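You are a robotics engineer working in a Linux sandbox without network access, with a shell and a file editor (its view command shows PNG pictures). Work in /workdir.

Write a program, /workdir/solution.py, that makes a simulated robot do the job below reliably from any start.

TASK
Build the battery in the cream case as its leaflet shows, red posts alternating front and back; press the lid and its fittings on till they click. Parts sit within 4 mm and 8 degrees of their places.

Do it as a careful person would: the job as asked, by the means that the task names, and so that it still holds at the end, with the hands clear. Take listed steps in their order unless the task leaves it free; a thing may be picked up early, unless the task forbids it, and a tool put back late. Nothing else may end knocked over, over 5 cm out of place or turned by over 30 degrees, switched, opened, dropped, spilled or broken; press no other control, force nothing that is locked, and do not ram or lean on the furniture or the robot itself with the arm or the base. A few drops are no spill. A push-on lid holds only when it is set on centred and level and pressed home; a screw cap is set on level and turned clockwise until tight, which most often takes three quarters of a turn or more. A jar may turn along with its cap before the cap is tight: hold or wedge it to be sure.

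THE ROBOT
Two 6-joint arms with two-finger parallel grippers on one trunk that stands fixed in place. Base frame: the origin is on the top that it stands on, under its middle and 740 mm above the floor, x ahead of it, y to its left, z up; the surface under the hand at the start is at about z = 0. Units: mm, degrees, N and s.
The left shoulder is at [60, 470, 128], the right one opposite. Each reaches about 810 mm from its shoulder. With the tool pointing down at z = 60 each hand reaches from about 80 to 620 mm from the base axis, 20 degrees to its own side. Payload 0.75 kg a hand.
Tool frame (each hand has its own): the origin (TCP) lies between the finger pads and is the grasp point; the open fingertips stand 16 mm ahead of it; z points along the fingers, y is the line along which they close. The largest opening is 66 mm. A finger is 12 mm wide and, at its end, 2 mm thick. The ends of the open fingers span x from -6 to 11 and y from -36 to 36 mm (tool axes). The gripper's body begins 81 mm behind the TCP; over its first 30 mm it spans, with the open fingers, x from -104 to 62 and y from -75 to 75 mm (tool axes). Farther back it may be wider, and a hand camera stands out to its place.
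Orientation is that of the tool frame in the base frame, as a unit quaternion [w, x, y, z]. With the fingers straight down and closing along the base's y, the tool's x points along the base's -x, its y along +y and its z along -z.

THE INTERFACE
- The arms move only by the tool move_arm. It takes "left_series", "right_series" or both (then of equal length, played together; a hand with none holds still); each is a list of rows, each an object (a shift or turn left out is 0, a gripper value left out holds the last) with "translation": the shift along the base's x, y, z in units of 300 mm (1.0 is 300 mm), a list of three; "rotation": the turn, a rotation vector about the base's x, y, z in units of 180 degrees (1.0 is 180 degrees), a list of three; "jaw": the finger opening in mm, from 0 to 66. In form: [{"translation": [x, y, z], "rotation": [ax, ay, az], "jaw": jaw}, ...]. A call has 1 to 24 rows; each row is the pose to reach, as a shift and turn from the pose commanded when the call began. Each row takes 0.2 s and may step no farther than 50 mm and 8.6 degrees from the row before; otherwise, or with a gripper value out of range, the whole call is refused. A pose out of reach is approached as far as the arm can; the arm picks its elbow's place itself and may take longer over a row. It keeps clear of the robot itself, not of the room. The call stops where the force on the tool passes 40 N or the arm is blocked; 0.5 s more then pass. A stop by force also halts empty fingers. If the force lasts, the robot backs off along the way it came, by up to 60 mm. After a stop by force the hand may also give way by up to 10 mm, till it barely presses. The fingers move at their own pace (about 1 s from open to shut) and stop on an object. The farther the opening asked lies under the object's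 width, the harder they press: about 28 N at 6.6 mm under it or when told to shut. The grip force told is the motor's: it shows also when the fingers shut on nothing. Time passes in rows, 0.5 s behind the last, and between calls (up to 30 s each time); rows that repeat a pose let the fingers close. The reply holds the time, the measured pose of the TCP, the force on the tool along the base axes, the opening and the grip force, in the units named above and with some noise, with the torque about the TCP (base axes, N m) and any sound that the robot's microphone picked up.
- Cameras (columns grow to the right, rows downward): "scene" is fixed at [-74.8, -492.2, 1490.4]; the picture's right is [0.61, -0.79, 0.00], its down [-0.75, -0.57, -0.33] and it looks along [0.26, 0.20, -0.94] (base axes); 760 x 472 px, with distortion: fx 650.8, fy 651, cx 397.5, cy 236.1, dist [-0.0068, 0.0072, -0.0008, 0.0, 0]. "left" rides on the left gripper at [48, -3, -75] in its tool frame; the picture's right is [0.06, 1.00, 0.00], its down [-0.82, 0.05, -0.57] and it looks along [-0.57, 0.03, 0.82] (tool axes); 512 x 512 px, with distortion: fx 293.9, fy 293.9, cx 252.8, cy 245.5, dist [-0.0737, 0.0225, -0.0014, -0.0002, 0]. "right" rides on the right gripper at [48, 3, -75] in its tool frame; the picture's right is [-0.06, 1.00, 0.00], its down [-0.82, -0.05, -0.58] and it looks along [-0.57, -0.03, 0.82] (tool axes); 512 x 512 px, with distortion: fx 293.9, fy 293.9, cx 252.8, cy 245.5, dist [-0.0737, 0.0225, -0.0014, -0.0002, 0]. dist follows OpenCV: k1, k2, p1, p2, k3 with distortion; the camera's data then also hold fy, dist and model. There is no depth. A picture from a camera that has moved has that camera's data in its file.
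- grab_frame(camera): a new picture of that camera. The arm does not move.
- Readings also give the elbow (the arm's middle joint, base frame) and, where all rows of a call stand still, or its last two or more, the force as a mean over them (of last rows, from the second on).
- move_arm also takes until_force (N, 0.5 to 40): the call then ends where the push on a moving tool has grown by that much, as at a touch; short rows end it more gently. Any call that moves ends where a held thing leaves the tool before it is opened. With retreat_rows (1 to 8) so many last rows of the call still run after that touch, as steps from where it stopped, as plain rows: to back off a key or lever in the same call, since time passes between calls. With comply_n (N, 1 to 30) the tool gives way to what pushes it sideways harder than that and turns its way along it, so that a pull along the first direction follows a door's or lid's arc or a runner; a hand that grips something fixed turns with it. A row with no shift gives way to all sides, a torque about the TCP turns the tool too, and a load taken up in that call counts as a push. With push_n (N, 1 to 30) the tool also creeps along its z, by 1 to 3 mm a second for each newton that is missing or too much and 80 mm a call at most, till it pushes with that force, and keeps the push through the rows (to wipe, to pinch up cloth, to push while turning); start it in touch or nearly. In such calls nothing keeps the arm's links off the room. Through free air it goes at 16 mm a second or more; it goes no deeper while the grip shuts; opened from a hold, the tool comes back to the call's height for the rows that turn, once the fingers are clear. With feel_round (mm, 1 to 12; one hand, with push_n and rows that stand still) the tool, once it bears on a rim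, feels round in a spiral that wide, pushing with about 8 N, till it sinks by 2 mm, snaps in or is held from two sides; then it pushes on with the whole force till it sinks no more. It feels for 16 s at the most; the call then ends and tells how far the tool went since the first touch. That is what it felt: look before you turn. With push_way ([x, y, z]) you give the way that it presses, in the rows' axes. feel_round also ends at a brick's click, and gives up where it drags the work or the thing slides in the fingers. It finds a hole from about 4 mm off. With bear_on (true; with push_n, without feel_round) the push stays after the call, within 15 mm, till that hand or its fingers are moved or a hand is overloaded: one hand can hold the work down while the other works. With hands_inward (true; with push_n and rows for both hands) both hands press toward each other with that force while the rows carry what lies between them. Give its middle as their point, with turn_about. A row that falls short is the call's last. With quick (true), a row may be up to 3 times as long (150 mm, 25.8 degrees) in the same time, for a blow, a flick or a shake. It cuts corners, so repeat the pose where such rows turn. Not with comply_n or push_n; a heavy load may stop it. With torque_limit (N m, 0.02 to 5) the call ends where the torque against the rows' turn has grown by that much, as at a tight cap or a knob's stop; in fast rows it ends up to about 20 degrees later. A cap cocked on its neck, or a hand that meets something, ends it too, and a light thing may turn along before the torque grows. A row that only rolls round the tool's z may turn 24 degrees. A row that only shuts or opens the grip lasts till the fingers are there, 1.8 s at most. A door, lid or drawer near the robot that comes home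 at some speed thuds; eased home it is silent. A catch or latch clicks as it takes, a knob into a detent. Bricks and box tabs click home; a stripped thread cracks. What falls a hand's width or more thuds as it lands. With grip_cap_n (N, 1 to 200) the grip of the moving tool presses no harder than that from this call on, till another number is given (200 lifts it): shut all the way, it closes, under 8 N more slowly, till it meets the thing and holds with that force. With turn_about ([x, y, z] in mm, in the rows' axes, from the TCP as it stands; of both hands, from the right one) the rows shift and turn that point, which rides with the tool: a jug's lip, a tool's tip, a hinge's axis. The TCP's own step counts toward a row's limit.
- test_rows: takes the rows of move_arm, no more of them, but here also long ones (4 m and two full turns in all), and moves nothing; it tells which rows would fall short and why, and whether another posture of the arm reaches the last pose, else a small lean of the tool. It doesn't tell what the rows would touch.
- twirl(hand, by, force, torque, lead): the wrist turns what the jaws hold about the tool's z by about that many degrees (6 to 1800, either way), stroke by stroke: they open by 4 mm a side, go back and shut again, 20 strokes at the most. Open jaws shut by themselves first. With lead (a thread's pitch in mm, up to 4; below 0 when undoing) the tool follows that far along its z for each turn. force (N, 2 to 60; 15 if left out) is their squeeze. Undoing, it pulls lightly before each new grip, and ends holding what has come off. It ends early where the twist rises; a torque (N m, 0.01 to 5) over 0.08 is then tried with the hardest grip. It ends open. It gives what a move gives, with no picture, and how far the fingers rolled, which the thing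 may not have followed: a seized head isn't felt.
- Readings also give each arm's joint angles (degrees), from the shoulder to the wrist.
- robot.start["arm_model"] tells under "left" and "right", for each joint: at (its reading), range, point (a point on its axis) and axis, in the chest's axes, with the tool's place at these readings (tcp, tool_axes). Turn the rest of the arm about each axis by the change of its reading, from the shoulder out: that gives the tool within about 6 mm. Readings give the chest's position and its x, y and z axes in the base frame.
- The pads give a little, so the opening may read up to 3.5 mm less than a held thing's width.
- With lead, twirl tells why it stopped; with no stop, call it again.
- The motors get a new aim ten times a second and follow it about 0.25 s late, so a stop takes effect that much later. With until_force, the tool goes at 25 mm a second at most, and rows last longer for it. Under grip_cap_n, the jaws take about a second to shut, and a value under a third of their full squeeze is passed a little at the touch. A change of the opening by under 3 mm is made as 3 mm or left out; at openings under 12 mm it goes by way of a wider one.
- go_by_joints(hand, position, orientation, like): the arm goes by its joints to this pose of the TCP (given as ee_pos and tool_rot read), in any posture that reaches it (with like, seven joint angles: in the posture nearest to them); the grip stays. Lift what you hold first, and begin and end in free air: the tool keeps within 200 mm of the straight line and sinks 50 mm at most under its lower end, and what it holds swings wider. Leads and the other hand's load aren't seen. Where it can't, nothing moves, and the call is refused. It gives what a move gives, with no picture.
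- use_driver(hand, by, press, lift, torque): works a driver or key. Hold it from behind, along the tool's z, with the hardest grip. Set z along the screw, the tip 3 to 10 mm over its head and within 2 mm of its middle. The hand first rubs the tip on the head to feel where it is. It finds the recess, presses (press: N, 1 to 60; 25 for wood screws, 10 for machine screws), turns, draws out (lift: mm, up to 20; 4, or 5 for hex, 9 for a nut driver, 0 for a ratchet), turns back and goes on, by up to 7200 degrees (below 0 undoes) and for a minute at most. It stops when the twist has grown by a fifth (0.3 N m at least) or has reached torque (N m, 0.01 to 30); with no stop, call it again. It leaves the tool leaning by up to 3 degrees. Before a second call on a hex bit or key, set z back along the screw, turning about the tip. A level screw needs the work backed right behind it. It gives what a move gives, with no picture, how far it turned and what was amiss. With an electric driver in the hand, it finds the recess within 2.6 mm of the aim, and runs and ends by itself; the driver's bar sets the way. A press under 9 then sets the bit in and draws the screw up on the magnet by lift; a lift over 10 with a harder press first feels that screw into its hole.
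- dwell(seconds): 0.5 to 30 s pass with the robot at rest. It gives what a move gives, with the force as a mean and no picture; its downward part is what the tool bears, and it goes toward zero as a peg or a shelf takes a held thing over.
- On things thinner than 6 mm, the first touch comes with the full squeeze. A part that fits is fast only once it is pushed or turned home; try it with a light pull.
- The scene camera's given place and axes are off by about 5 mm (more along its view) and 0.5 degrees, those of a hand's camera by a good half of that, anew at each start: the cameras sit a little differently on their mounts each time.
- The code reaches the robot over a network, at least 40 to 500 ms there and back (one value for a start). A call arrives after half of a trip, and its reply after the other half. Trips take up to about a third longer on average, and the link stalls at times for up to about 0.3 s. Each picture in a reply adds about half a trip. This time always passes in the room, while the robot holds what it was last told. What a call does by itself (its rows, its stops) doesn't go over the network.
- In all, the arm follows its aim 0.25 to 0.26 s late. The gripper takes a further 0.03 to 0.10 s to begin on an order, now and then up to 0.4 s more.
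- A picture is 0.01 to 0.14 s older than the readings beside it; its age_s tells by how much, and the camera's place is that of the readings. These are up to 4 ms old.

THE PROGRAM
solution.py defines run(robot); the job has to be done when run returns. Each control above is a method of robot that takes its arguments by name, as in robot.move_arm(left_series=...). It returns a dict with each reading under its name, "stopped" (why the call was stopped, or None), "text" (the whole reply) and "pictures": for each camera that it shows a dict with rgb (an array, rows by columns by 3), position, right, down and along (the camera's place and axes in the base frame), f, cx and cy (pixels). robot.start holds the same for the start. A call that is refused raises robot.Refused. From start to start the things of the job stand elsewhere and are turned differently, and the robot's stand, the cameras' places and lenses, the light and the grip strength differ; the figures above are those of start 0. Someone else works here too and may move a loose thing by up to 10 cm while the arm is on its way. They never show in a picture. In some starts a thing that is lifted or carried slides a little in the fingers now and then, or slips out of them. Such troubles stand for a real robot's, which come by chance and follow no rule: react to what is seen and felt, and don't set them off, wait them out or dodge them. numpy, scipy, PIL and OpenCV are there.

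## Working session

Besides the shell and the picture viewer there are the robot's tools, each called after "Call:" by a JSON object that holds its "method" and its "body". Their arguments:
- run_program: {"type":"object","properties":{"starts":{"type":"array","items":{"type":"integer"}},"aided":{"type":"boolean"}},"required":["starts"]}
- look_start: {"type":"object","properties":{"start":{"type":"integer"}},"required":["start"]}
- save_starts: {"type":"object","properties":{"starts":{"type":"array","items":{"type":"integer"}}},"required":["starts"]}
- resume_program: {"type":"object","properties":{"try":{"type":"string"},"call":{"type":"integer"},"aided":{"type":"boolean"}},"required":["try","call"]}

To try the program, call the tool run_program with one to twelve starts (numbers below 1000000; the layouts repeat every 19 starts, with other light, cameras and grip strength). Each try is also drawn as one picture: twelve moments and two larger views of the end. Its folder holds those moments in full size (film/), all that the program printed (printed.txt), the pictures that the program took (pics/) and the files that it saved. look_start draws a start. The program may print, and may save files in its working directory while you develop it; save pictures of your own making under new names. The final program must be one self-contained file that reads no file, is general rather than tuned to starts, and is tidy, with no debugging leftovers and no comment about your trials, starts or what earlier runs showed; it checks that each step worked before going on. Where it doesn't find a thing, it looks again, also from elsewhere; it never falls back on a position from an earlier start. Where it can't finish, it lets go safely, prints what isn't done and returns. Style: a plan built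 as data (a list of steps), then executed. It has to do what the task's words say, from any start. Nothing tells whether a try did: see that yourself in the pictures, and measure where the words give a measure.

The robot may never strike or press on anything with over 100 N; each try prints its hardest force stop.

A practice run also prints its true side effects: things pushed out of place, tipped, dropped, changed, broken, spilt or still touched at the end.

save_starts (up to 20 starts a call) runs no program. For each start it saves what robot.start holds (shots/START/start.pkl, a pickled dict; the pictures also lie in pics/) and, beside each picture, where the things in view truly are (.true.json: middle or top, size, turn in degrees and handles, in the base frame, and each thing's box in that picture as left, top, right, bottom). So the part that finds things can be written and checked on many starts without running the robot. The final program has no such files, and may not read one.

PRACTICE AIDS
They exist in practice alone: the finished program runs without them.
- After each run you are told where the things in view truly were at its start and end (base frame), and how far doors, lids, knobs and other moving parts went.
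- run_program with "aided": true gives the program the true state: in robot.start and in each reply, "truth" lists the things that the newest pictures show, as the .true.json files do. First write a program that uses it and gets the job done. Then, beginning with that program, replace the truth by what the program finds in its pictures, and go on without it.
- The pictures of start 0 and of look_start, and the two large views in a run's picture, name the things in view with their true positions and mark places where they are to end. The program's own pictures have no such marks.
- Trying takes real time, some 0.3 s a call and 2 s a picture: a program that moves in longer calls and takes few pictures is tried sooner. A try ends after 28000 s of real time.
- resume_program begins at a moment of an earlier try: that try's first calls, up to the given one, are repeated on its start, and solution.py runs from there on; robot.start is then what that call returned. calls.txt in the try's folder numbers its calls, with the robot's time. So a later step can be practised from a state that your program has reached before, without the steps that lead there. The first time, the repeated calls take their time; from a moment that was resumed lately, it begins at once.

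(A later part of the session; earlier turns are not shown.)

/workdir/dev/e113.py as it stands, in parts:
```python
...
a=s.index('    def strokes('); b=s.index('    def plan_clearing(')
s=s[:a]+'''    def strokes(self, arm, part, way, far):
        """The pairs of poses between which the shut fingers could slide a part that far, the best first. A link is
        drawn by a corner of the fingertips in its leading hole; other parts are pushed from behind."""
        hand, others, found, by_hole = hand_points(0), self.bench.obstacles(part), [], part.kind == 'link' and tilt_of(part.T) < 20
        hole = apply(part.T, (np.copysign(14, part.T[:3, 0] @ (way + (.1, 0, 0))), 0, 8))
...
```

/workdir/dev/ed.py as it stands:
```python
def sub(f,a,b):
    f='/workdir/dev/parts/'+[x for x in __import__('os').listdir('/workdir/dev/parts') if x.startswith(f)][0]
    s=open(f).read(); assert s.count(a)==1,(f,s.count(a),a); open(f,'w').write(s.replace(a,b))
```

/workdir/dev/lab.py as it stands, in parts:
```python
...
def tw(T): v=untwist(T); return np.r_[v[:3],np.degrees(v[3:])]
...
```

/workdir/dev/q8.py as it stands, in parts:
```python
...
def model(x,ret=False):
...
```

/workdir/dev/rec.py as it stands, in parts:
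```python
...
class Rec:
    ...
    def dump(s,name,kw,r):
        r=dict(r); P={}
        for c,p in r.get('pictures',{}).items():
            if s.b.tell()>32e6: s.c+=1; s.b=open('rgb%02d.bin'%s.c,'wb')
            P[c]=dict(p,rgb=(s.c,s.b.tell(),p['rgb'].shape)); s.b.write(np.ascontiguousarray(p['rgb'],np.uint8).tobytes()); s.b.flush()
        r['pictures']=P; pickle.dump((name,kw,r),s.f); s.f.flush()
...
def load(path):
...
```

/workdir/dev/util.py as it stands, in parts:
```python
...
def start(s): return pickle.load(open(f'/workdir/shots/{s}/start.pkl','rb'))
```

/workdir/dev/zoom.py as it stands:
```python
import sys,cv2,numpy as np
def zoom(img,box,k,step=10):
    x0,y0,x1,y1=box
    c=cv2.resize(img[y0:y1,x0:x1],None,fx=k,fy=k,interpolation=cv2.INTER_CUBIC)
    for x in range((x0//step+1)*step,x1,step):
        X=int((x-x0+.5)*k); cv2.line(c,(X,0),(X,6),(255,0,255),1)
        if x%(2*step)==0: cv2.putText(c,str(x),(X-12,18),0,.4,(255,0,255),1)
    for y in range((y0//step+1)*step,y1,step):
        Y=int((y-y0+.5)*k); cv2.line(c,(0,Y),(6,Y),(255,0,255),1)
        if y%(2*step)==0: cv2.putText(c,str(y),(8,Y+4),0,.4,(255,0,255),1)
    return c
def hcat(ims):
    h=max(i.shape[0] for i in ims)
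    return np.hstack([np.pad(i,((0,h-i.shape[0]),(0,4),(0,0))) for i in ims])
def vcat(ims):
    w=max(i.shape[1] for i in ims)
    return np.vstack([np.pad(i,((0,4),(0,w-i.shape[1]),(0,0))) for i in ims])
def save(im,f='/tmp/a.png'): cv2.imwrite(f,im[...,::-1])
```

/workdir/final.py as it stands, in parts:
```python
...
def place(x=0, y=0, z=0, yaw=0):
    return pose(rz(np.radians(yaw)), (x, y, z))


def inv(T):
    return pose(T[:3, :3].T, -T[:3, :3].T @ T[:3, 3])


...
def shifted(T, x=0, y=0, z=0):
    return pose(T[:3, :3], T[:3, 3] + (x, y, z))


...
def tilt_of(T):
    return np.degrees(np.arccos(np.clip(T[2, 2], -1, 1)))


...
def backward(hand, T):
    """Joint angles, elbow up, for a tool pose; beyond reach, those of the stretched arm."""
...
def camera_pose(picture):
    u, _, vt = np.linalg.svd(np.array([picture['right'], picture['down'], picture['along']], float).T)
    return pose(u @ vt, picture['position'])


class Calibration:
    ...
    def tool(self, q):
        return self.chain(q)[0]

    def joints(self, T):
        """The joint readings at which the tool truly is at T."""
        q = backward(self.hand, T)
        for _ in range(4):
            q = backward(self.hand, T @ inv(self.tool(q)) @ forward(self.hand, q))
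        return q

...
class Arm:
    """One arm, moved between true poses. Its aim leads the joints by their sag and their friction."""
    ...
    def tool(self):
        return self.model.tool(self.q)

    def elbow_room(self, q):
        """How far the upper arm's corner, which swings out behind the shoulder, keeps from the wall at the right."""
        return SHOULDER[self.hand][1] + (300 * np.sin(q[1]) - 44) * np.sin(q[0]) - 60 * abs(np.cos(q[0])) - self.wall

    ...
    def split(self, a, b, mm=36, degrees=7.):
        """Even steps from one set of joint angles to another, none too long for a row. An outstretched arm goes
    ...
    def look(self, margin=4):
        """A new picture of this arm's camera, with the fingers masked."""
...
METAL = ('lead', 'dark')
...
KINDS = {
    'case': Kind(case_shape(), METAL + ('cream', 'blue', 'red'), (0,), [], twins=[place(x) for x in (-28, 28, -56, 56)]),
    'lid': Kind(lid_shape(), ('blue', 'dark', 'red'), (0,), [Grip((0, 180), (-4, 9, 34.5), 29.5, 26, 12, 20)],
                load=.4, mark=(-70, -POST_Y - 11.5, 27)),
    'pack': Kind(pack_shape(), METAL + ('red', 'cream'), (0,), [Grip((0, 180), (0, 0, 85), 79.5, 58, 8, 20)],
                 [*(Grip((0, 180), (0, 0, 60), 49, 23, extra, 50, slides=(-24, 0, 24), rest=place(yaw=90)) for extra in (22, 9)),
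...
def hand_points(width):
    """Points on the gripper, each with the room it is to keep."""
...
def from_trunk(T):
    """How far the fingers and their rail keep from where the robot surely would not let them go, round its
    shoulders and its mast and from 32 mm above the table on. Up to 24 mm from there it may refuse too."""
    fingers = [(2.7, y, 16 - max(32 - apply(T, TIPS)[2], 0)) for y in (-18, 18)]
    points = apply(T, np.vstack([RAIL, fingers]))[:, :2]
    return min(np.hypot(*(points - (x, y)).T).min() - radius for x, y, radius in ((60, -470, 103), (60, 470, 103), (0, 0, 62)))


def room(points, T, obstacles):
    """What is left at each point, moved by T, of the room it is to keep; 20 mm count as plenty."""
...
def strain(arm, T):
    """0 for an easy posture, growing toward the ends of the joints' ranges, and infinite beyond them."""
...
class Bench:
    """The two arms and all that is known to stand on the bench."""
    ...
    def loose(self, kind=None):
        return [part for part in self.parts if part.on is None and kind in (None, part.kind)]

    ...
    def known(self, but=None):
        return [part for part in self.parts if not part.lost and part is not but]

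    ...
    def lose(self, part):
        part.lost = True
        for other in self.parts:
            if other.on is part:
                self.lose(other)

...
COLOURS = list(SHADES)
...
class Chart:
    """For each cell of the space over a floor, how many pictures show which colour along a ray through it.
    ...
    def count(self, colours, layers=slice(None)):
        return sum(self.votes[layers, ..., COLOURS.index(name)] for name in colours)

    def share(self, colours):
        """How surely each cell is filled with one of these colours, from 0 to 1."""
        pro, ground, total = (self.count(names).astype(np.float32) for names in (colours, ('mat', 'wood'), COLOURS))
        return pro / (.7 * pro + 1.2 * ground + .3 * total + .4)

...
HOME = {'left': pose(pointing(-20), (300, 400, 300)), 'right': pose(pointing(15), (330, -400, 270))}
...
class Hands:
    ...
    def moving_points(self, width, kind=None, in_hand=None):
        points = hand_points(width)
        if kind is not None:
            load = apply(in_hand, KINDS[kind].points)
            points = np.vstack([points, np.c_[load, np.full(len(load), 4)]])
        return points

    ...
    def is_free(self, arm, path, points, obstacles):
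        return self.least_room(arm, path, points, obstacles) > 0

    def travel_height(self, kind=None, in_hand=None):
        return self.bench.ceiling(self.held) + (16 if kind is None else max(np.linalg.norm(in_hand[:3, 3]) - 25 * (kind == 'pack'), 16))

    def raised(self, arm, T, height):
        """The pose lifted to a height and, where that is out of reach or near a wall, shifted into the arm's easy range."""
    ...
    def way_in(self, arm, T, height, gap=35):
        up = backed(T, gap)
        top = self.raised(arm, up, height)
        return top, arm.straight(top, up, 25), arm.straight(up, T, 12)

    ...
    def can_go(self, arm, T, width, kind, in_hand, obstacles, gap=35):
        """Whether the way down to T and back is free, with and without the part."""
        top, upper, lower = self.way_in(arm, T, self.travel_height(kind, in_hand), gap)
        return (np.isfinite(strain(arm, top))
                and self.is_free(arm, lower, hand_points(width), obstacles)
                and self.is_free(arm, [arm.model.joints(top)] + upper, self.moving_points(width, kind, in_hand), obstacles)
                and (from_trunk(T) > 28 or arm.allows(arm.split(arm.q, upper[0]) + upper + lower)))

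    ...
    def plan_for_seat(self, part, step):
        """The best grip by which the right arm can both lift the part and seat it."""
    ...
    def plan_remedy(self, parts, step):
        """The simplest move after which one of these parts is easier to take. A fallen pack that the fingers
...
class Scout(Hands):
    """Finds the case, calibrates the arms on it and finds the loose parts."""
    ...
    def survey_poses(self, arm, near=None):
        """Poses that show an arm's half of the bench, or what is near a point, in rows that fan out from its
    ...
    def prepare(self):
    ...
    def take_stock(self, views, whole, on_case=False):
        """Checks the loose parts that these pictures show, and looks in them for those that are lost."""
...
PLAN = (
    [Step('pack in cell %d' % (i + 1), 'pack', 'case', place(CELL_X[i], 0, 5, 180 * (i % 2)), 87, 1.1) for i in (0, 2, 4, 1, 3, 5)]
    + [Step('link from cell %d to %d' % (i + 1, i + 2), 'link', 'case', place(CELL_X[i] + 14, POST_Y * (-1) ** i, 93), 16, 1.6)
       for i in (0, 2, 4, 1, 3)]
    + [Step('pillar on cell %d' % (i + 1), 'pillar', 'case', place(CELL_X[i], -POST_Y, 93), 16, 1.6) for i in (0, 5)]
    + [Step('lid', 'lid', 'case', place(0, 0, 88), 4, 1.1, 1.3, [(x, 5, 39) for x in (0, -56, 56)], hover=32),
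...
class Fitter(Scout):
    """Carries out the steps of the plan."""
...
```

```bash
cd /workdir/runs; tail -75 065_start326/calls.txt | tr '\n' ';' | sed 's/ s move_arm/ m/g; s/ s grab_frame/ G/g'; echo; ls 065_start326/pics/*.png | tail -30 | xargs -n1 basename | tr '\n' ' '; cat 065_start326/pics/$(ls 065_start326/pics | grep json | tail -1)
```

```text
691 858.1 G;692 859.2 m;693 860.2 m;694 860.3 G;695 862.5 m;696 864.0 m;697 865.2 m;698 865.3 G;699 869.7 m;700 869.8 s test_rows;701 869.9 G;702 871.4 m;703 871.5 G;704 872.6 m;705 873.4 m;706 874.4 m;707 874.5 G;708 875.8 m;709 878.0 m;710 878.1 G;711 879.2 m;712 879.3 G;713 881.3 m;714 882.7 m;715 882.8 G;716 885.9 m;717 886.0 G;718 889.1 m;719 889.2 G;720 892.3 m;721 892.4 G;722 892.5 G;723 894.0 m;724 894.1 G;725 895.0 m;726 895.1 G;727 896.2 m;728 896.3 G;729 897.2 m;730 897.3 G;731 898.2 m;732 898.2 G;733 899.5 m;734 900.3 m;735 901.2 m;736 901.2 G;737 902.7 m;738 904.1 m;739 905.0 m;740 907.0 m;741 908.4 m;742 909.7 m;743 909.8 G;744 913.8 m;745 913.9 s test_rows;746 914.0 G;747 915.7 m;748 915.8 G;749 918.2 m;750 919.5 m;751 919.6 G;752 920.9 m;753 921.0 G;754 922.3 m;755 922.4 G;756 923.6 m;757 923.7 G;758 925.1 m;759 925.2 G;760 926.5 m;761 926.6 G;762 928.0 m;763 928.1 G;764 961.4 m;765 962.2 m;
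741_right.png 743_right.png 746_right.png 750_right.png 753_right.png 755_right.png 759_right.png 762_right.png 764_right.png 768_right.png 770_right.png 772_right.png 774_right.png 775_right.png 777_right.png 779_right.png 781_right.png 783_right.png 785_right.png 789_right.png 796_right.png 799_right.png 801_right.png 804_right.png 806_right.png 808_right.png 810_right.png 812_right.png 814_right.png 817_right.png {"position": [58.3, -271.2, 310.2], "right": [-0.9981, 0.0575, 0.0201], "down": [0.0603, 0.977, 0.2044], "along": [-0.0079, 0.2052, -0.9787], "f": 293.9, "cx": 252.8, "cy": 245.5, "fy": 293.9, "dist": [-0.0737, 0.0225, -0.0014, -0.0002, 0], "model": "radial", "age_s": 0.053}
```

View /workdir/runs/065_start326/film.png

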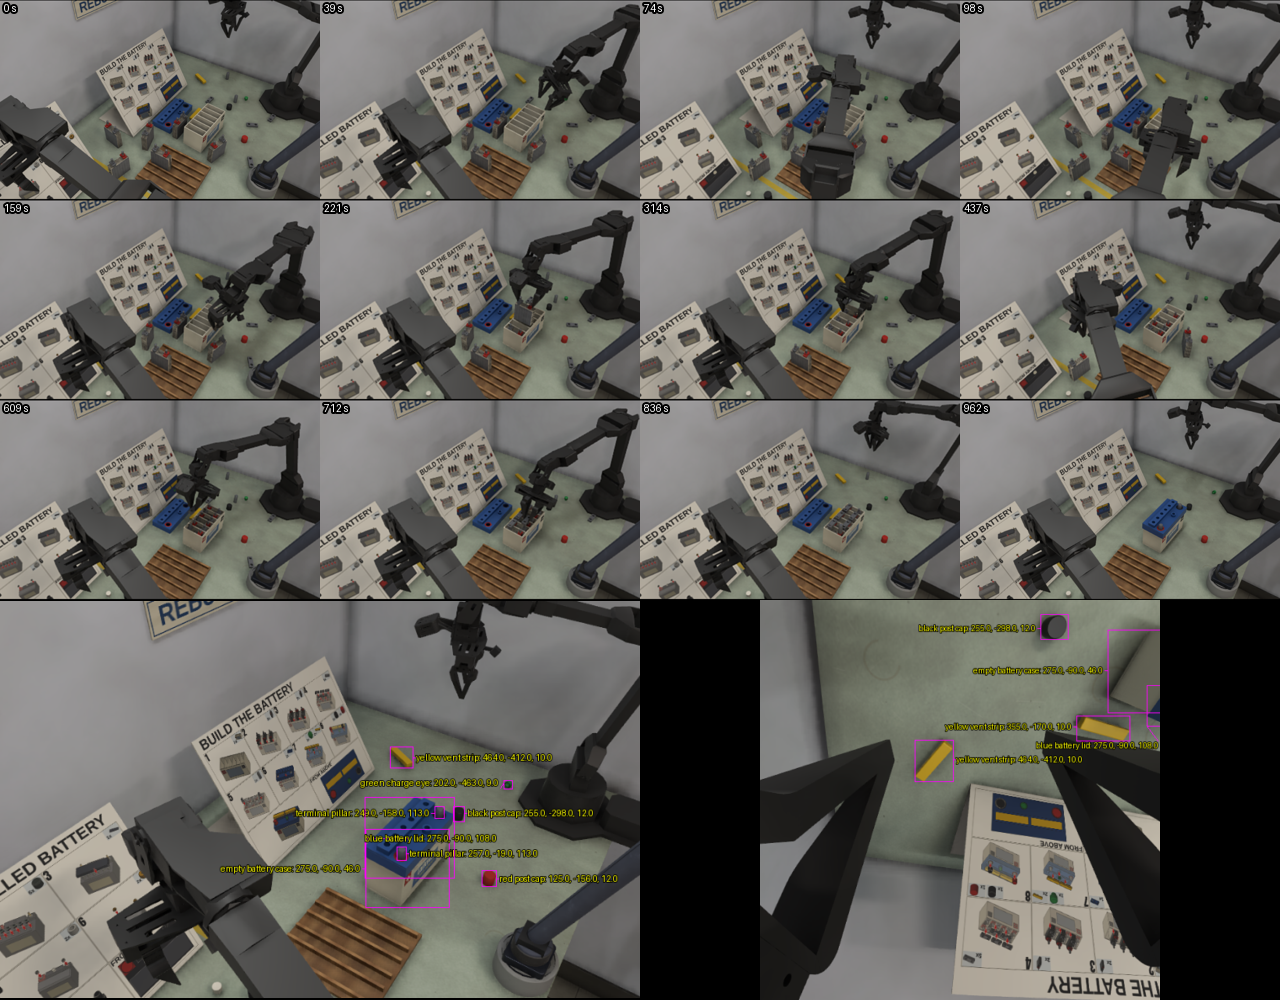

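View /workdir/runs/065_start322/film.png

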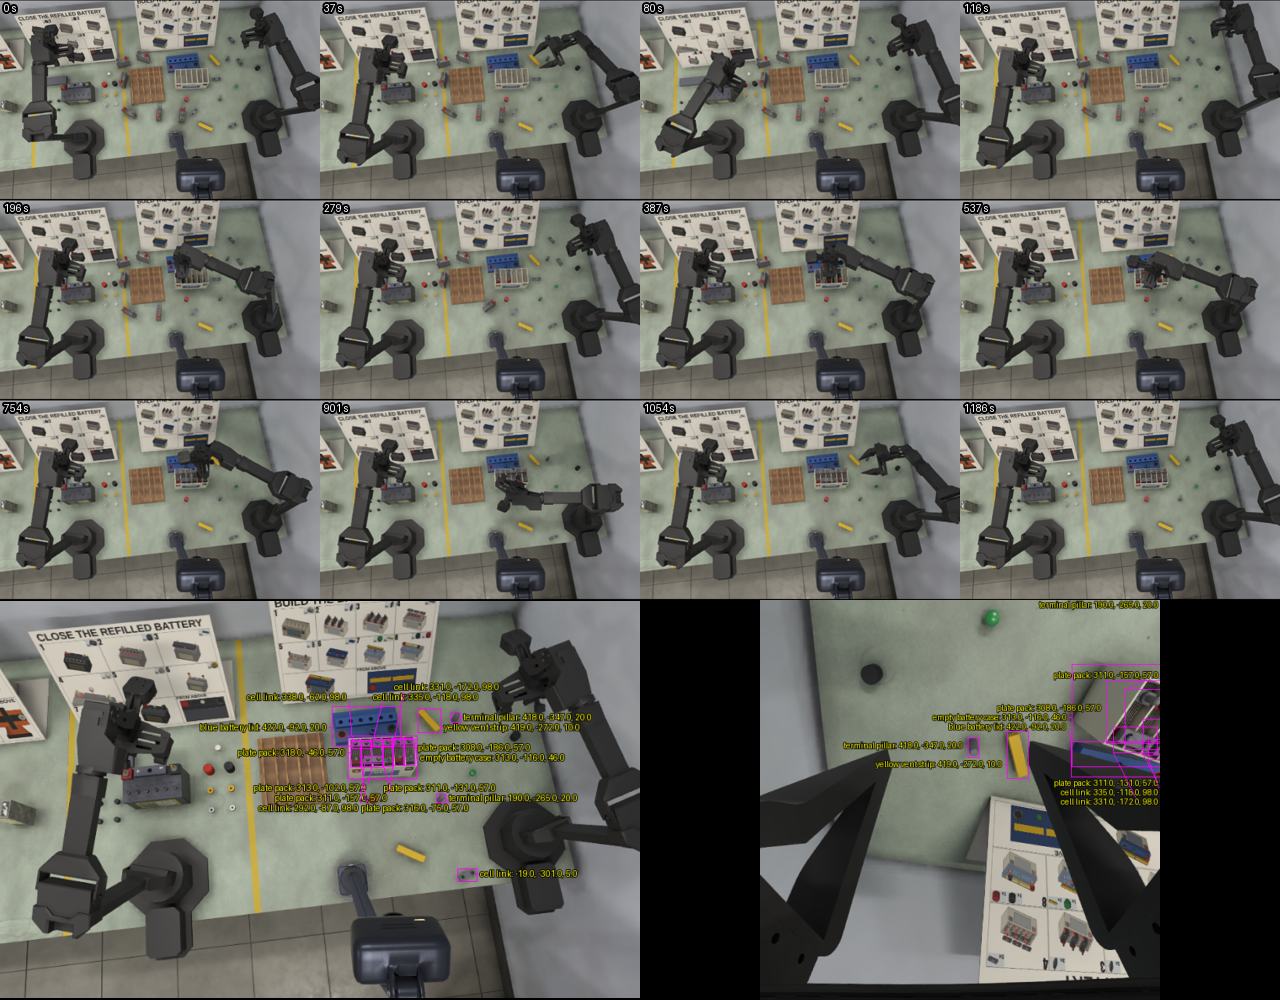

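```bash
cd /workdir/dev; cat > t5.py <<'EOF'
from lab import *
import lab,wrap
def state(run,i):
    n,F=pickle.load(open('../runs/%s/ck%02d.pkl'%(run,i),'rb')); B=F.bench; B.own=False; F.surveys=[]; Arm.allows=lambda s,p:True
    B.left.haste=B.right.haste=1.
    for p in B.parts: p.balks=0
    return F
if __name__=='__main__':
  for run in ('060_start193','060_start212'):
    F=state(run,14); B=F.bench; arm=B.right; F.rounds=1; print(run,arm.wall)
    p=B.loose('eye')[0]; near=p.T[:3,3]; print(near); p.T=place(202,-463)
    P=F.survey_poses(arm); T0=min(P,key=lambda T:np.linalg.norm((T@arm.model.eye)[:3,3]-(58,-271,310))); print((T0@arm.model.eye)[:3,3])
    arm.q=backward('right',camera_pose({"position": [58.3, -271.2, 310.2], "right": [-0.9981, 0.0575, 0.0201], "down": [0.0603, 0.977, 0.2044], "along": [-0.0079, 0.2052, -0.9787]})@inv(arm.model.mount)); arm.width=66
    print('q',np.degrees(arm.q),arm.elbow_room(arm.q))
    plan=F.plan_for_seat(p,PLAN[14]); 
    if not plan: plan=F.plan_remedy([p],PLAN[14]).args[1]
    T=F.way_in(arm,p.T@plan.first,F.travel_height())[0]; self=F
    points, obstacles = self.moving_points(66), self.bench.obstacles()
    goal, home = arm.model.joints(T), arm.model.joints(HOME[arm.hand]); print('goal',np.degrees(goal),arm.elbow_room(goal),room(points,T,obstacles).min(),'home',np.degrees(home))
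    high = [arm.model.joints(self.raised(arm, A, max(arm.tool[2, 3], T[2, 3]) + 50)) for A in (arm.tool, T)]
    middle = [np.r_[(arm.q[0] + goal[0]) / 2, home[1:5], q[5]] for q in (arm.q, goal)]
    by_home, best = [np.r_[home[:5], q[5]] for q in (arm.q, goal)], None
    rolled = [np.r_[high[0][:5], goal[5]]], [np.r_[high[1][:5], arm.q[5]]], [np.r_[3 * home[0], high[1][1:]]]
    for stops in ([], high, middle, by_home, *([high[0], *way, high[1]] for way in (middle, by_home, *rolled))):
        stops = [arm.q, *stops, goal]
        path = [q for a, b in zip(stops, stops[1:]) for q in arm.split(a, b)]
        r=[room(points, arm.model.tool(q), obstacles).min() for q in path]; e=[arm.elbow_room(q) for q in path]
        print(len(path),round(min(r),1),np.argmin(r),round(min(e),1),np.argmin(e))
EOF
python3 t5.py; cd ../runs; tail -330 065_start322/calls.txt | tr '\n' ';' | sed 's/ s move_arm/m/g; s/ s grab_frame/G/g; s/\.[0-9]//g; s/ s test_rows/T/g' | cut -c1-4000
```

```text
060_start193 -590.0
[ 213.93 -400.49   -0.29]
[  58.42 -268.1   311.83]
q [ 88.92 -12.34 107.61   1.97 107.99  -1.22] 10.756659143628326
goal [  1.44 -21.45 121.76   3.    89.44  -0.24] 56.16630234531408 20.0 home [ 13.64 -14.99  98.33   2.61  96.3   -2.87]
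13 20.0 0 -17.7 4
18 20.0 0 -18.2 6
16 20.0 0 -11.6 5
17 20.0 0 -8.2 4
21 20.0 0 -11.7 7
21 20.0 0 -8.3 6
19 20.0 0 -18.2 7
19 20.0 0 -18.2 6
19 20.0 0 -30.8 7
060_start212 -588.8889117725194
[ 214.43 -400.9     0.02]
[  59.73 -267.19  312.73]
q [ 88.98 -12.4  107.61   1.96 107.99  -1.23] 9.42118646219194
goal [  1.76 -21.48 121.76   2.97  89.44   0.17] 54.194207042137805 20.0 home [ 13.96 -14.99  98.31   2.58  96.3   -2.5 ]
13 20.0 0 -19.0 4
18 20.0 0 -19.6 6
16 20.0 0 -12.8 5
17 20.0 0 -9.5 4
21 20.0 0 -12.9 7
21 20.0 0 -9.6 6
19 20.0 0 -19.6 7
19 20.0 0 -19.6 6
19 20.0 0 -32.5 7
564 711m;565 711G;566 712m;567 713m;568 714m;569 715m;570 715m;571 716m;572 717m;573 717G;574 719m;575 721m;576 721G;577 726m;578 729m;579 729G;580 731m;581 731G;582 734m;583 734G;584 737m;585 737G;586 738m;587 739G;588 740m;589 741m;590 741G;591 742m;592 744m;593 745m;594 745G;595 748T;596 749T;597 749T;598 751T;599 751T;600 751T;601 751T;602 753T;603 756T;604 757T;605 757T;606 759T;607 759T;608 759T;609 759T;610 761T;611 765T;612 765T;613 765T;614 767T;615 767T;616 767T;617 767T;618 769T;619 773T;620 773T;621 773T;622 775T;623 775T;624 775T;625 775T;626 777T;627 781m;628 782m;629 782G;630 783m;631 784G;632 785m;633 785G;634 786m;635 786G;636 787m;637 787G;638 789m;639 790G;640 791m;641 791G;642 792m;643 792G;644 793m;645 793G;646 795m;647 795G;648 796m;649 796G;650 797m;651 798G;652 799m;653 799G;654 802m;655 802G;656 805m;657 806m;658 806G;659 807m;660 807G;661 809m;662 809G;663 810m;664 810G;665 811m;666 811G;667 813m;668 813G;669 814m;670 814G;671 816m;672 816G;673 817m;674 817G;675 818m;676 818G;677 819m;678 819G;679 821m;680 821G;681 822m;682 822G;683 823m;684 823G;685 825m;686 825G;687 826m;688 826G;689 828m;690 828G;691 829m;692 829G;693 831m;694 831G;695 832m;696 832G;697 833m;698 833G;699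 837m;700 837G;701 840m;702 840G;703 842m;704 842G;705 847m;706 850m;707 850G;708 852m;709 852G;710 857m;711 861m;712 861G;713 864m;714 864G;715 866m;716 866G;717 901m;718 902m;719 902T;720 902G;721 904m;722 904G;723 906m;724 906m;725 907m;726 908m;727 909m;728 910m;729 910G;730 912m;731 913m;732 915m;733 920m;734 920G;735 921m;736 921G;737 922m;738 923G;739 924m;740 924G;741 925m;742 925G;743 926m;744 927G;745 928m;746 928G;747 932m;748 932G;749 934m;750 934G;751 938m;752 938G;753 940m;754 940G;755 945m;756 945G;757 947m;758 947G;759 950m;760 950G;761 952m;762 952G;763 985m;764 986m;765 986G;766 988m;767 988G;768 989m;769 989G;770 990m;771 991G;772 992m;773 992G;774 994m;775 994G;776 995m;777 995G;778 996m;779 996G;780 998m;781 998G;782 999m;783 999G;784 1000m;785 1001G;786 1002m;787 1002G;788 1003m;789 1003G;790 1004m;791 1004G;792 1006m;793 1006G;794 1008m;795 1008G;796 1011m;797 1014m;798 1014G;799 1015m;800 1015G;801 1016m;802 1016G;803 1017m;804 1017G;805 1019m;806 1019G;807 1020m;808 1020G;809 1021m;810 1021G;811 1023m;812 1023G;813 1024m;814 1024G;815 1025m;816 1025G;817 1027m;818 1027G;819 1028m;820 1028G;821 1030m;822 1030G;823 1031m;824 1031G;825 1032m;826 1032G;827 1034m;828 1034G;829 1035m;830 1035G;831 1036m;832 1036G;833 1039m;834 1039G;835 1040m;836 1040G;837 1046m;838 1047m;839 1047G;840 1050m;841 1050G;842 1053m;843 1053G;844 1054m;845 1054G;846 1059m;847 1060m;848 1060G;849 1065m;850 1069m;851 1070G;852 1072m;853 1072G;854 1106m;855 1106G;856 1107m;857 1107G;858 1108m;859 1108G;860 1110m;861 1110G;862 1111m;863 1111G;864 1112m;865 1112G;866 1113m;867 1114G;868 1115m;869 1115G;870 1117m;871 1117G;872 1118m;873 1118G;874 1121m;875 1121G;876 1124m;877 1124G;878 1126m;879 1126G;880 1131m;881 1135m;882 1135G;883 1140m;884 1143m;885 1143G;886 1144m;887 1144G;888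 1149m;889 1149G;890 1151m;891 1151G;892 1185m;893 1186m;
```

```bash
cd /workdir/runs/065_start322/pics; python3 -c "
import json,glob
from PIL import Image, ImageDraw
L=[]
for f in sorted(glob.glob('*.json'),key=lambda f:int(f.split('_')[0])):
    p=json.load(open(f))['position']
    if p[0]<90 and p[2]<262 and int(f.split('_')[0])>130: L.append(f[:-5]); print(f,p)
L=L[-12:]
W=Image.new('RGB',(4*512,3*512))
for i,n in enumerate(L):
    im=Image.open(n+'.png').convert('RGB'); ImageDraw.Draw(im).text((5,5),n,fill=(255,255,0)); W.paste(im,((i%4)*512,(i//4)*512))
W.crop((0,0,2048,512*((len(L)+3)//4))).save('/tmp/a.png')
"
```

```text
497_right.json [37.1, -327.1, 144.2]
942_right.json [88.4, -163.5, 198.0]
```

View /tmp/a.png

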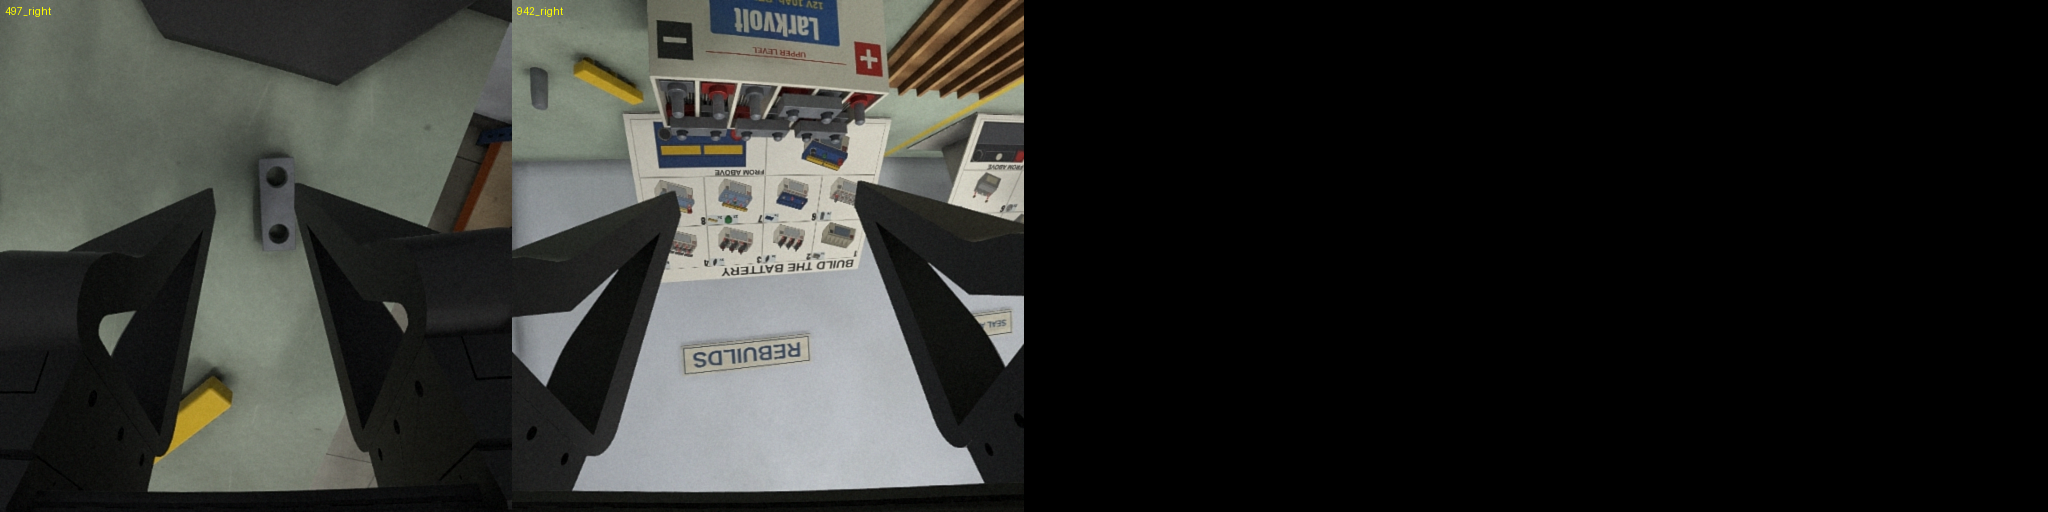

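```bash
cd /workdir/dev; cat > t2.py <<'EOF'
from ed import sub
sub('p3','''    def anchor(self, T):
''','''    def route(self, *stops):
        """Even steps from here through these joint angles, the upper arm leant forward where the wall asks for it."""
        *way, goal = [q for a, b in zip((self.q, *stops), stops) for q in self.split(a, b)]
        for q in way:
            while self.elbow_room(q) < 5.5 and q[1] < 0 < q[0]:
                q[1:3] += .005, -.005
        return way + [goal]

    def anchor(self, T):
''')
sub('p7',"""            stops = [arm.q, *stops, goal]
            path = [q for a, b in zip(stops, stops[1:]) for q in arm.split(a, b)]
""","""            path = arm.route(*stops, goal)
""")
sub('p7',"""        path = arm.split(arm.q, goal)
        if not self.is_free(arm, path, points, self.bench.obstacles()):
            path = arm.split(arm.q, np.r_[goal[:5], arm.q[5]])
            path += arm.split(path[-1], goal)
""","""        path = arm.route(goal)
        if not self.is_free(arm, path, points, self.bench.obstacles()):
            path = arm.route(np.r_[goal[:5], arm.q[5]], goal)
""")
EOF
python3 t2.py; grep -n "LOWEST\|HIGHEST" parts/p1*.py; grep -n "def pointing" -A8 parts/p1*.py; grep -n "def backed" -A8 parts/p*.py; grep -n "def backward" -A28 parts/p1*.py; cat > t6.py <<'EOF'
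from t5 import *
F=state('060_start189',10); B=F.bench; arm=B.right; print(arm.wall)
p=B.loose('link')[0]; p.T=place(-19,-301,0,-74); p.tried=[]
for o in B.known():
    if np.linalg.norm(o.middle-p.middle)<200: print(o.kind,tw(o.T))
obs=B.obstacles(p); K=KINDS['link']
for g in K.grips+K.spare_grips[:3]:
    for hold,c in g.holds:
        T=p.T@hold; q=arm.model.joints(T)
        s=strain(arm,T)
        if from_trunk(T)>0 and np.isfinite(s): print(g.width,g.opening,round(tilt_of(T)),T[:3,2],np.degrees(q).round(),'elbow %.0f trunk %.0f room %.0f strain %.1f up %.1f'%(arm.elbow_room(q),from_trunk(T),room(hand_points(g.opening+2),T,obs).min(),s,strain(arm,shifted(T,z=35))),F.can_go(arm,T,g.opening,'link',inv(hold),obs))
t=time.time(); print(F.plan_for_seat(p,PLAN[10]),F.plan_remedy([p],PLAN[10]),time.time()-t)
EOF
python3 t6.py
```

```text
118:LOWEST = np.radians([-170, -100, 48, -100, 15, -171])
119:HIGHEST = np.radians([170, 67, 170, 100, 123, 171])
105:def pointing(yaw=0, lean=0):
106-    """Tool axes: fingers down, turned by yaw, then leaning about the line along which they close."""
107-    return rz(np.radians(yaw)) @ ry(-np.radians(lean)) @ np.diag([-1., 1, -1])
108-
109-
110-# ---------------------------------------------------------------- the arms' kinematics
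111-
112-SHOULDER = {'left': np.array([60, 470, 128.]), 'right': np.array([60, -470, 128.])}
113-BONES = [(0, 0, 0), (0, 0, 0), (59.55, 0, 300), (0, 0, 300), (0, 0, 0), (0, 0, 0)]
parts/p5_planning.py:159:def backed(T, gap):
parts/p5_planning.py-160-    """The pose drawn back from what it grips: as nearly straight up as the fingers' faces and the trunk allow."""
parts/p5_planning.py-161-    up = (0, 0, 1) - T[2, 1] * T[:3, 1]
parts/p5_planning.py-162-    way = max((way / way[2] for way in (up, up - T[:3, 2], up - 4 * T[:3, 2]) if way is up or way[2] > .5 * np.linalg.norm(way)),
parts/p5_planning.py-163-              key=lambda way: min(from_trunk(shifted(T, *35 * way)), 24))
parts/p5_planning.py-164-    return shifted(T, *gap * way)
129:def backward(hand, T):
130-    """Joint angles, elbow up, for a tool pose; beyond reach, those of the stretched arm."""
131-    wrist = T[:3, 3] - HAND_LENGTH * T[:3, 2] - SHOULDER[hand]
132-    a, b, crank = np.hypot(BONES[2][0], BONES[2][2]), BONES[3][2], np.arctan2(BONES[2][0], BONES[2][2])
133-    bend = np.arccos(np.clip((wrist @ wrist - a * a - b * b) / (2 * a * b), -1, 1))
134-    q0 = np.arctan2(wrist[1], wrist[0])
135-    q1 = np.arctan2(np.hypot(*wrist[:2]), wrist[2]) - np.arctan2(b * np.sin(bend), a + b * np.cos(bend)) - crank
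136-    M = (rz(q0) @ ry(q1 + bend + crank)).T @ T[:3, :3]
137-    return np.array([q0, q1, bend + crank, np.arctan2(M[1, 2], M[0, 2]),
138-                     np.arccos(np.clip(M[2, 2], -1, 1)), np.arctan2(M[2, 1], -M[2, 0])])
139-
140-
141-def read_pose(reply, hand):
142-    w, x, y, z = reply[hand + '_tool_rot']
143-    return pose(Rotation.from_quat([x, y, z, w]).as_matrix(), reply[hand + '_ee_pos'])
144-
145-
146-def camera_pose(picture):
147-    u, _, vt = np.linalg.svd(np.array([picture['right'], picture['down'], picture['along']], float).T)
148-    return pose(u @ vt, picture['position'])
149-
150-
151-class Calibration:
152-    """Where tool and camera truly are: a small rigid error before each joint and in the camera's mount."""
153-
154-    def __init__(self, hand, start):
155-        self.hand = hand
156-        self.mount = inv(read_pose(start, hand)) @ camera_pose(start['pictures'][hand])
157-        self.forget()
-588.8889117725194
link [ -19. -301.    0.    0.    0.  -74.]
strip [  54.72 -164.79   -0.15    0.12   -0.06   58.23]
17 30 160 [ 0.09 -0.33 -0.94] [112.  -1. 138.   6.  62.   5.] elbow 52 trunk 90 room 2 strain 0.0 up 0.0 True
17 30 170 [ 0.05 -0.17 -0.98] [113.  -8. 144.   5.  53.   7.] elbow 15 trunk 79 room 2 strain 0.0 up inf False
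46 57 160 [-0.33 -0.09 -0.94] [ 91. -13. 152.  30.  48.  57.] elbow 7 trunk 6 room 2 strain 0.2 up inf False
46 57 160 [ 0.33  0.09 -0.94] [135.  -9. 148. -19.  53. -44.] elbow 13 trunk 14 room 2 strain 0.0 up inf False
46 57 160 [ 0.33  0.09 -0.94] [134. -10. 148. -19.  53. 135.] elbow 9 trunk 13 room 1 strain 0.0 up inf False
17 25 150 [ 0.14 -0.48 -0.87] [111.   9. 129.   6.  71.   4.] elbow 99 trunk 108 room 2 strain 0.0 up 0.0 True
17 25 150 [ 0.14 -0.48 -0.87] [111.   7. 132.   6.  70.   5.] elbow 89 trunk 94 room 2 strain 0.0 up 0.0 True
17 25 150 [ 0.14 -0.48 -0.87] [112.   5. 135.   6.  69.   5.] elbow 79 trunk 80 room 2 strain 0.0 up 0.0 True
17 25 160 [ 0.09 -0.33 -0.94] [112.   1. 135.   6.  62.   5.] elbow 62 trunk 104 room 2 strain 0.0 up 0.0 True
17 25 160 [ 0.09 -0.33 -0.94] [112.  -1. 138.   6.  62.   5.] elbow 52 trunk 90 room 2 strain 0.0 up 0.0 True
17 25 160 [ 0.09 -0.33 -0.94] [112.  -3. 141.   6.  61.   6.] elbow 41 trunk 76 room 2 strain 0.0 up 0.0 True
17 25 170 [ 0.05 -0.17 -0.98] [113.  -6. 142.   5.  53.   7.] elbow 26 trunk 92 room 2 strain 0.0 up inf False
17 25 170 [ 0.05 -0.17 -0.98] [113.  -8. 144.   5.  53.   7.] elbow 15 trunk 78 room 2 strain 0.0 up inf False
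18 26 163 [-0.19 -0.23 -0.96] [100.  -6. 142.  19.  55. -14.] elbow 36 trunk 92 room 1 strain 0.0 up 0.0 True
18 26 163 [-0.19 -0.23 -0.96] [100.  -8. 145.  19.  55. -15.] elbow 24 trunk 78 room 1 strain 0.0 up inf False
18 26 163 [-0.19 -0.23 -0.96] [ 99. -10. 148.  19.  54. -15.] elbow 12 trunk 64 room 1 strain 0.0 up inf False
18 26 163 [ 0.28 -0.1  -0.96] [125.  -4. 140.  -9.  57.  26.] elbow 33 trunk 94 room 1 strain 0.0 up 0.0 True
18 26 163 [ 0.28 -0.1  -0.96] [126.  -6. 142.  -9.  57.  27.] elbow 24 trunk 80 room 1 strain 0.0 up inf False
18 26 163 [ 0.28 -0.1  -0.96] [127.  -8. 145.  -8.  57.  28.] elbow 14 trunk 66 room 1 strain 0.0 up inf False
18 26 166 [ 0.23  0.07 -0.97] [128. -10. 146. -14.  49.  35.] elbow 7 trunk 78 room 1 strain 0.0 up inf False
18 26 163 [ 0.28 -0.1  -0.96] [ 125.   -5.  141.   -9.   57. -154.] elbow 29 trunk 91 room 1 strain 0.0 up inf True
18 26 163 [ 0.28 -0.1  -0.96] [ 126.   -7.  143.   -8.   57. -153.] elbow 19 trunk 77 room 1 strain 0.0 up inf False
18 26 163 [ 0.28 -0.1  -0.96] [ 127.   -9.  146.   -8.   57. -152.] elbow 10 trunk 63 room 1 strain 0.0 up inf False
18 26 163 [-0.19 -0.23 -0.96] [100.  -7. 143.  19.  55. 166.] elbow 31 trunk 88 room 1 strain 0.9 up inf False
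18 26 163 [-0.19 -0.23 -0.96] [100.  -9. 146.  19.  55. 165.] elbow 19 trunk 74 room 1 strain 0.8 up inf False
18 26 163 [-0.19 -0.23 -0.96] [ 99. -12. 149.  19.  55. 165.] elbow 6 trunk 60 room -2 strain 0.8 up inf False
<lab.Plan object at 0x7fb6eb2374d0> functools.partial(<bound method Hands.relay of <lab.Fitter object at 0x7fb6eaf557f0>>, <lab.Part object at 0x7fb6eaee0550>, <lab.Plan object at 0x7fb6eb237b10>, array([[  -0.87,    0.5 ,    0.  ,  408.  ],
       [  -0.5 ,   -0.87,    0.  , -456.  ],
       [   0.  ,    0.  ,    1.  ,    0.  ],
       [   0.  ,    0.  ,    0.  ,    1.  ]])) 2.452514171600342
```

Call:
{"method": "save_starts", "body": {"starts": [322]}}

```text
shots/322: start.pkl, pics/000_scene.true.json, pics/000_right.true.json, pics/000_left.true.json
```

```bash
cd /workdir/dev; cat > t7.py <<'EOF'
from lab import *
import lab,json,glob,types
from PIL import Image
def pics(run):
    out={}
    for f in sorted(glob.glob('../runs/%s/pics/*.json'%run),key=lambda f:int(f.split('/')[-1].split('_')[0])):
        n,h=f.split('/')[-1][:-5].split('_')[:2]
        if h in ('left','right') and int(n)>0: out[int(n)]=h,f
    return out
def view(F,item,width=66):
    h,f=item; p=json.load(open(f)); p['rgb']=np.array(Image.open(f[:-5]+'.png').convert('RGB')); arm=getattr(F.bench,h); arm.width=width
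    arm.robot=types.SimpleNamespace(grab_frame=lambda camera:{'pictures':{h:p}},Refused=KeyError); v=arm.look(); arm.robot=None; return v
if __name__=='__main__':
    run=sys.argv[1]; P=pics(run); it=iter(P.items())
    st=pickle.load(open('../shots/%s/start.pkl'%run.split('start')[1],'rb'))
    F=Fitter(Bench(types.SimpleNamespace(start=st,Refused=KeyError),[s.kind for s in PLAN])); Arm.anchor=lambda s,T:None
    def looks(self,arm,poses):
        for T in poses:
            n,item=next(it); assert item[0]==arm.hand,n; F.n=n; yield view(self,item)
    Scout.looks=looks; F.prepare(); print(F.n,[(p.kind,p.lost or tw(p.T)[:2].round().tolist()) for p in F.bench.parts])
    pickle.dump(F,open('/tmp/F_%s.pkl'%run,'wb'))
    print([(n,h[0],np.round(json.load(open(f))['position']).astype(int).tolist()) for n,(h,f) in P.items() if 490<n<520 or 745<n<775])
EOF
time python3 t7.py 065_start322
```

```text
140 [('case', [315.0, -123.0]), ('pack', [175.0, 221.0]), ('pack', [129.0, -48.0]), ('pack', [358.0, 235.0]), ('pack', [153.0, 68.0]), ('pack', [477.0, 117.0]), ('pack', [462.0, 228.0]), ('link', [42.0, -310.0]), ('link', [536.0, -406.0]), ('link', [398.0, -423.0]), ('link', [141.0, -120.0]), ('link', [311.0, -274.0]), ('pillar', [192.0, -269.0]), ('pillar', [417.0, -356.0]), ('lid', [427.0, -100.0]), ('eye', [252.0, -372.0]), ('strip', [54.0, -165.0]), ('strip', [421.0, -280.0]), ('red cap', [215.0, -88.0]), ('black cap', [344.0, -516.0])]
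[(495, 'r', [29, -250, 268]), (497, 'r', [37, -327, 144]), (500, 'r', [259, -432, 307]), (502, 'r', [231, -367, 309]), (504, 'r', [218, -277, 300]), (506, 'r', [143, -235, 304]), (508, 'r', [55, -271, 314]), (510, 'r', [-30, -241, 302]), (515, 'r', [304, -330, 244]), (517, 'r', [300, -331, 120]), (747, 'r', [30, -276, 312]), (750, 'r', [368, -186, 284]), (752, 'r', [334, -278, 230]), (754, 'r', [238, -375, 202]), (757, 'r', [296, -38, 285]), (759, 'r', [231, -116, 283]), (762, 'r', [305, -201, 291]), (764, 'r', [198, -56, 263]), (766, 'r', [151, -144, 227]), (771, 'r', [255, -92, 264]), (773, 'r', [245, -77, 229])]
real	0m35.488s
user	0m34.844s
sys	0m0.888s
```

```bash
cd /workdir/dev; cat > t8.py <<'EOF'
from t7 import *
run='065_start322'; P=pics(run); F=pickle.load(open('/tmp/F_%s.pkl'%run,'rb')); B=F.bench
lab.note=lambda *a:print(*a)
vs=[view(F,P[n]) for n in P if 500<=n<=510]
p=B.loose('link')[0]; B.lose(p); F.take_stock(vs,False); print(p.lost,tw(p.T))
ims=[]
for V in (F.surveys,vs):
    ch=Chart(V,F.mats,x0=-136,x1=200); seen=ch.count(COLOURS,0)+.01
    ims+=[np.uint8(np.dstack([ch.share(METAL)[0].clip(0,1)*255,ch.count(('mat',),0)/seen*200,np.minimum(seen*30.,255)]))]
    ims[-1][:,[48,68]]=255
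W=np.hstack(ims); W=np.hstack([W]+[cv2.resize(view(F,P[n]).rgb,(len(W),len(W))) for n in (508,510)])
cv2.imwrite('/tmp/a.png',W[...,::-1])
print([(n,h[0],np.round(json.load(open(f))['position']).astype(int).tolist()) for n,(h,f) in P.items() if 775<n<800])
EOF
time python3 t8.py
```

```text
   find link 0.46 0.39 [  8.08 192.4   -0.02  -0.03  -0.02  12.02]
   find link 0.46 0.44 [-14.22 121.94   8.51  69.64  68.76  68.81]
   find link 0.41 0.46 [ 11.81  56.53  -0.01   0.04  -0.01 177.29]
   find link 0.43 0.42 [-6.25 81.85  0.05  0.02 -0.05 89.22]
   find link 0.46 0.41 [ -6.14 110.81  -0.06  -0.05  -0.02  90.14]
   find link 0.38 0.38 [ 100.35 -561.77    8.52   85.35   34.09   34.05]
   find link 0.36 0.0 [332.79  12.14   0.     0.     0.    71.52]
   find link 0.37 0.0 [361.55 -12.24   0.     0.     0.    44.69]
   find link 0.32 0.11 [419.86  13.04  -0.06  -0.     0.02  21.32]
   find link 0.4 0.1 [405.71  14.62   8.46  39.69 102.61 102.61]
   find link 0.29 0.37 [  5.25 170.23  -0.12   0.01   0.03  54.13]
   find link 0.41 0.45 [-14.35 111.08   8.45  69.69  68.61  68.63]
   find link 0.38 0.4 [ 11.45 177.67   8.36  90.05  -0.95  -0.85]
   find link 0.41 0.45 [ 23.26  52.59   8.47  21.21 115.95 115.99]
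   find link 0.32 0.51 [ 8.3  80.39  8.37 90.   -0.59 -0.53]
   find link 0.43 0.47 [35.46 46.43  8.45 69.42 69.12 69.1 ]
   find link 0.41 0.55 [ 11.81  58.76   8.5    1.4  126.63 126.58]
   find link 0.34 0.0 [331.47   3.16   0.     0.     0.    91.88]
   find link 0.32 0.33 [ 19.51 186.15   8.64  65.59  74.64  74.61]
   find link 0.32 0.0 [341.96 -11.55   0.     0.     0.   145.9 ]
   find link 0.39 0.36 [ -6.47 130.63   0.25  -0.01  -0.03  91.76]
   find link 0.32 0.39 [ 20.6  176.82   8.44  64.75  75.85  75.9 ]
   find link 0.29 0.41 [409.52  57.71   0.22   0.01  -0.03  63.26]
   find link 0.42 0.43 [28.64 59.53  8.45 61.01 80.73 80.74]
   find link 0.46 0.47 [35.45 46.49  8.44 69.37 69.2  69.17]
   find link 0.49 0.12 [ 103.12 -562.58    8.51   88.45   19.43   19.45]
   find link 0.46 0.4 [ 45.01  54.81   8.52  69.72 -68.53 -68.56]
   find link 0.49 0.38 [ 146.34 -522.78    8.53   80.74   47.27   47.22]
   find link 0.49 0.23 [ 113.96 -576.57    8.51   40.72 -101.69 -101.78]
   find link 0.46 0.16 [ -4.75 193.16   8.54   1.53 126.59 126.59]
   find link 0.46 0.44 [ 152.83 -539.22    8.39   41.21 -101.33 -101.31]
   find link 0.44 0.26 [ -2.54 195.55   8.43  89.84   6.23   6.27]
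   find link 0.41 0.4 [-13.55 110.63   8.49  70.82  66.8   66.79]
   find link 0.42 0.56 [ 11.72  58.76   8.54   0.54 127.05 126.98]
   find link 0.46 0.34 [ 128.6  -562.59    8.42   40.8  -101.62 -101.69]
   find link 0.41 0.0 [ 369.11 -118.94    8.5    73.36   62.5    62.5 ]
   find link 0.43 0.46 [ 38.56  62.27   8.46  76.23 -57.24 -57.09]
   find link 0.46 0.48 [35.41 46.59  8.4  69.34 69.24 69.21]
   find link 0.42 0.5 [12.58 67.66  8.58 89.98 -2.85 -2.89]
   find link 0.48 0.26 [ 121.03 -570.18    8.41   41.58 -100.97 -101.02]
   find link 0.43 0.4 [ 12.12  47.83   8.46  19.51 117.01 117.02]
   find link 0.45 0.28 [37.06 44.16  8.48 59.66 82.53 82.5 ]
   find link 0.4 0.54 [ -4.38 111.81   8.41  68.97 -69.84 -69.81]
   find link 0.38 0.0 [ 380.06 -116.49    8.5    64.9   -75.7   -75.7 ]
   find link 0.43 0.49 [-14.63  91.86   8.59  69.62  68.61  68.61]
   find link 0.31 0.06 [396.67  28.63   8.45  85.75 -32.24 -32.24]
   find link 0.44 0.47 [ 148.55 -514.54    8.32   84.68   36.02   36.06]
   find link 0.33 0.0 [326.3   -6.44   8.5   68.68  70.22  70.22]
False [ 11.81  58.76   8.5    1.4  126.63 126.58]
[(780, 'r', [236, -79, 185]), (785, 'r', [334, -203, 285]), (787, 'r', [290, -244, 298]), (789, 'r', [237, -294, 306]), (791, 'r', [165, -246, 305]), (793, 'r', [199, -177, 296]), (795, 'r', [226, -123, 287]), (797, 'r', [254, -73, 272]), (799, 'r', [240, -168, 280])]
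real	0m20.562s
user	0m20.743s
sys	0m0.491s
```

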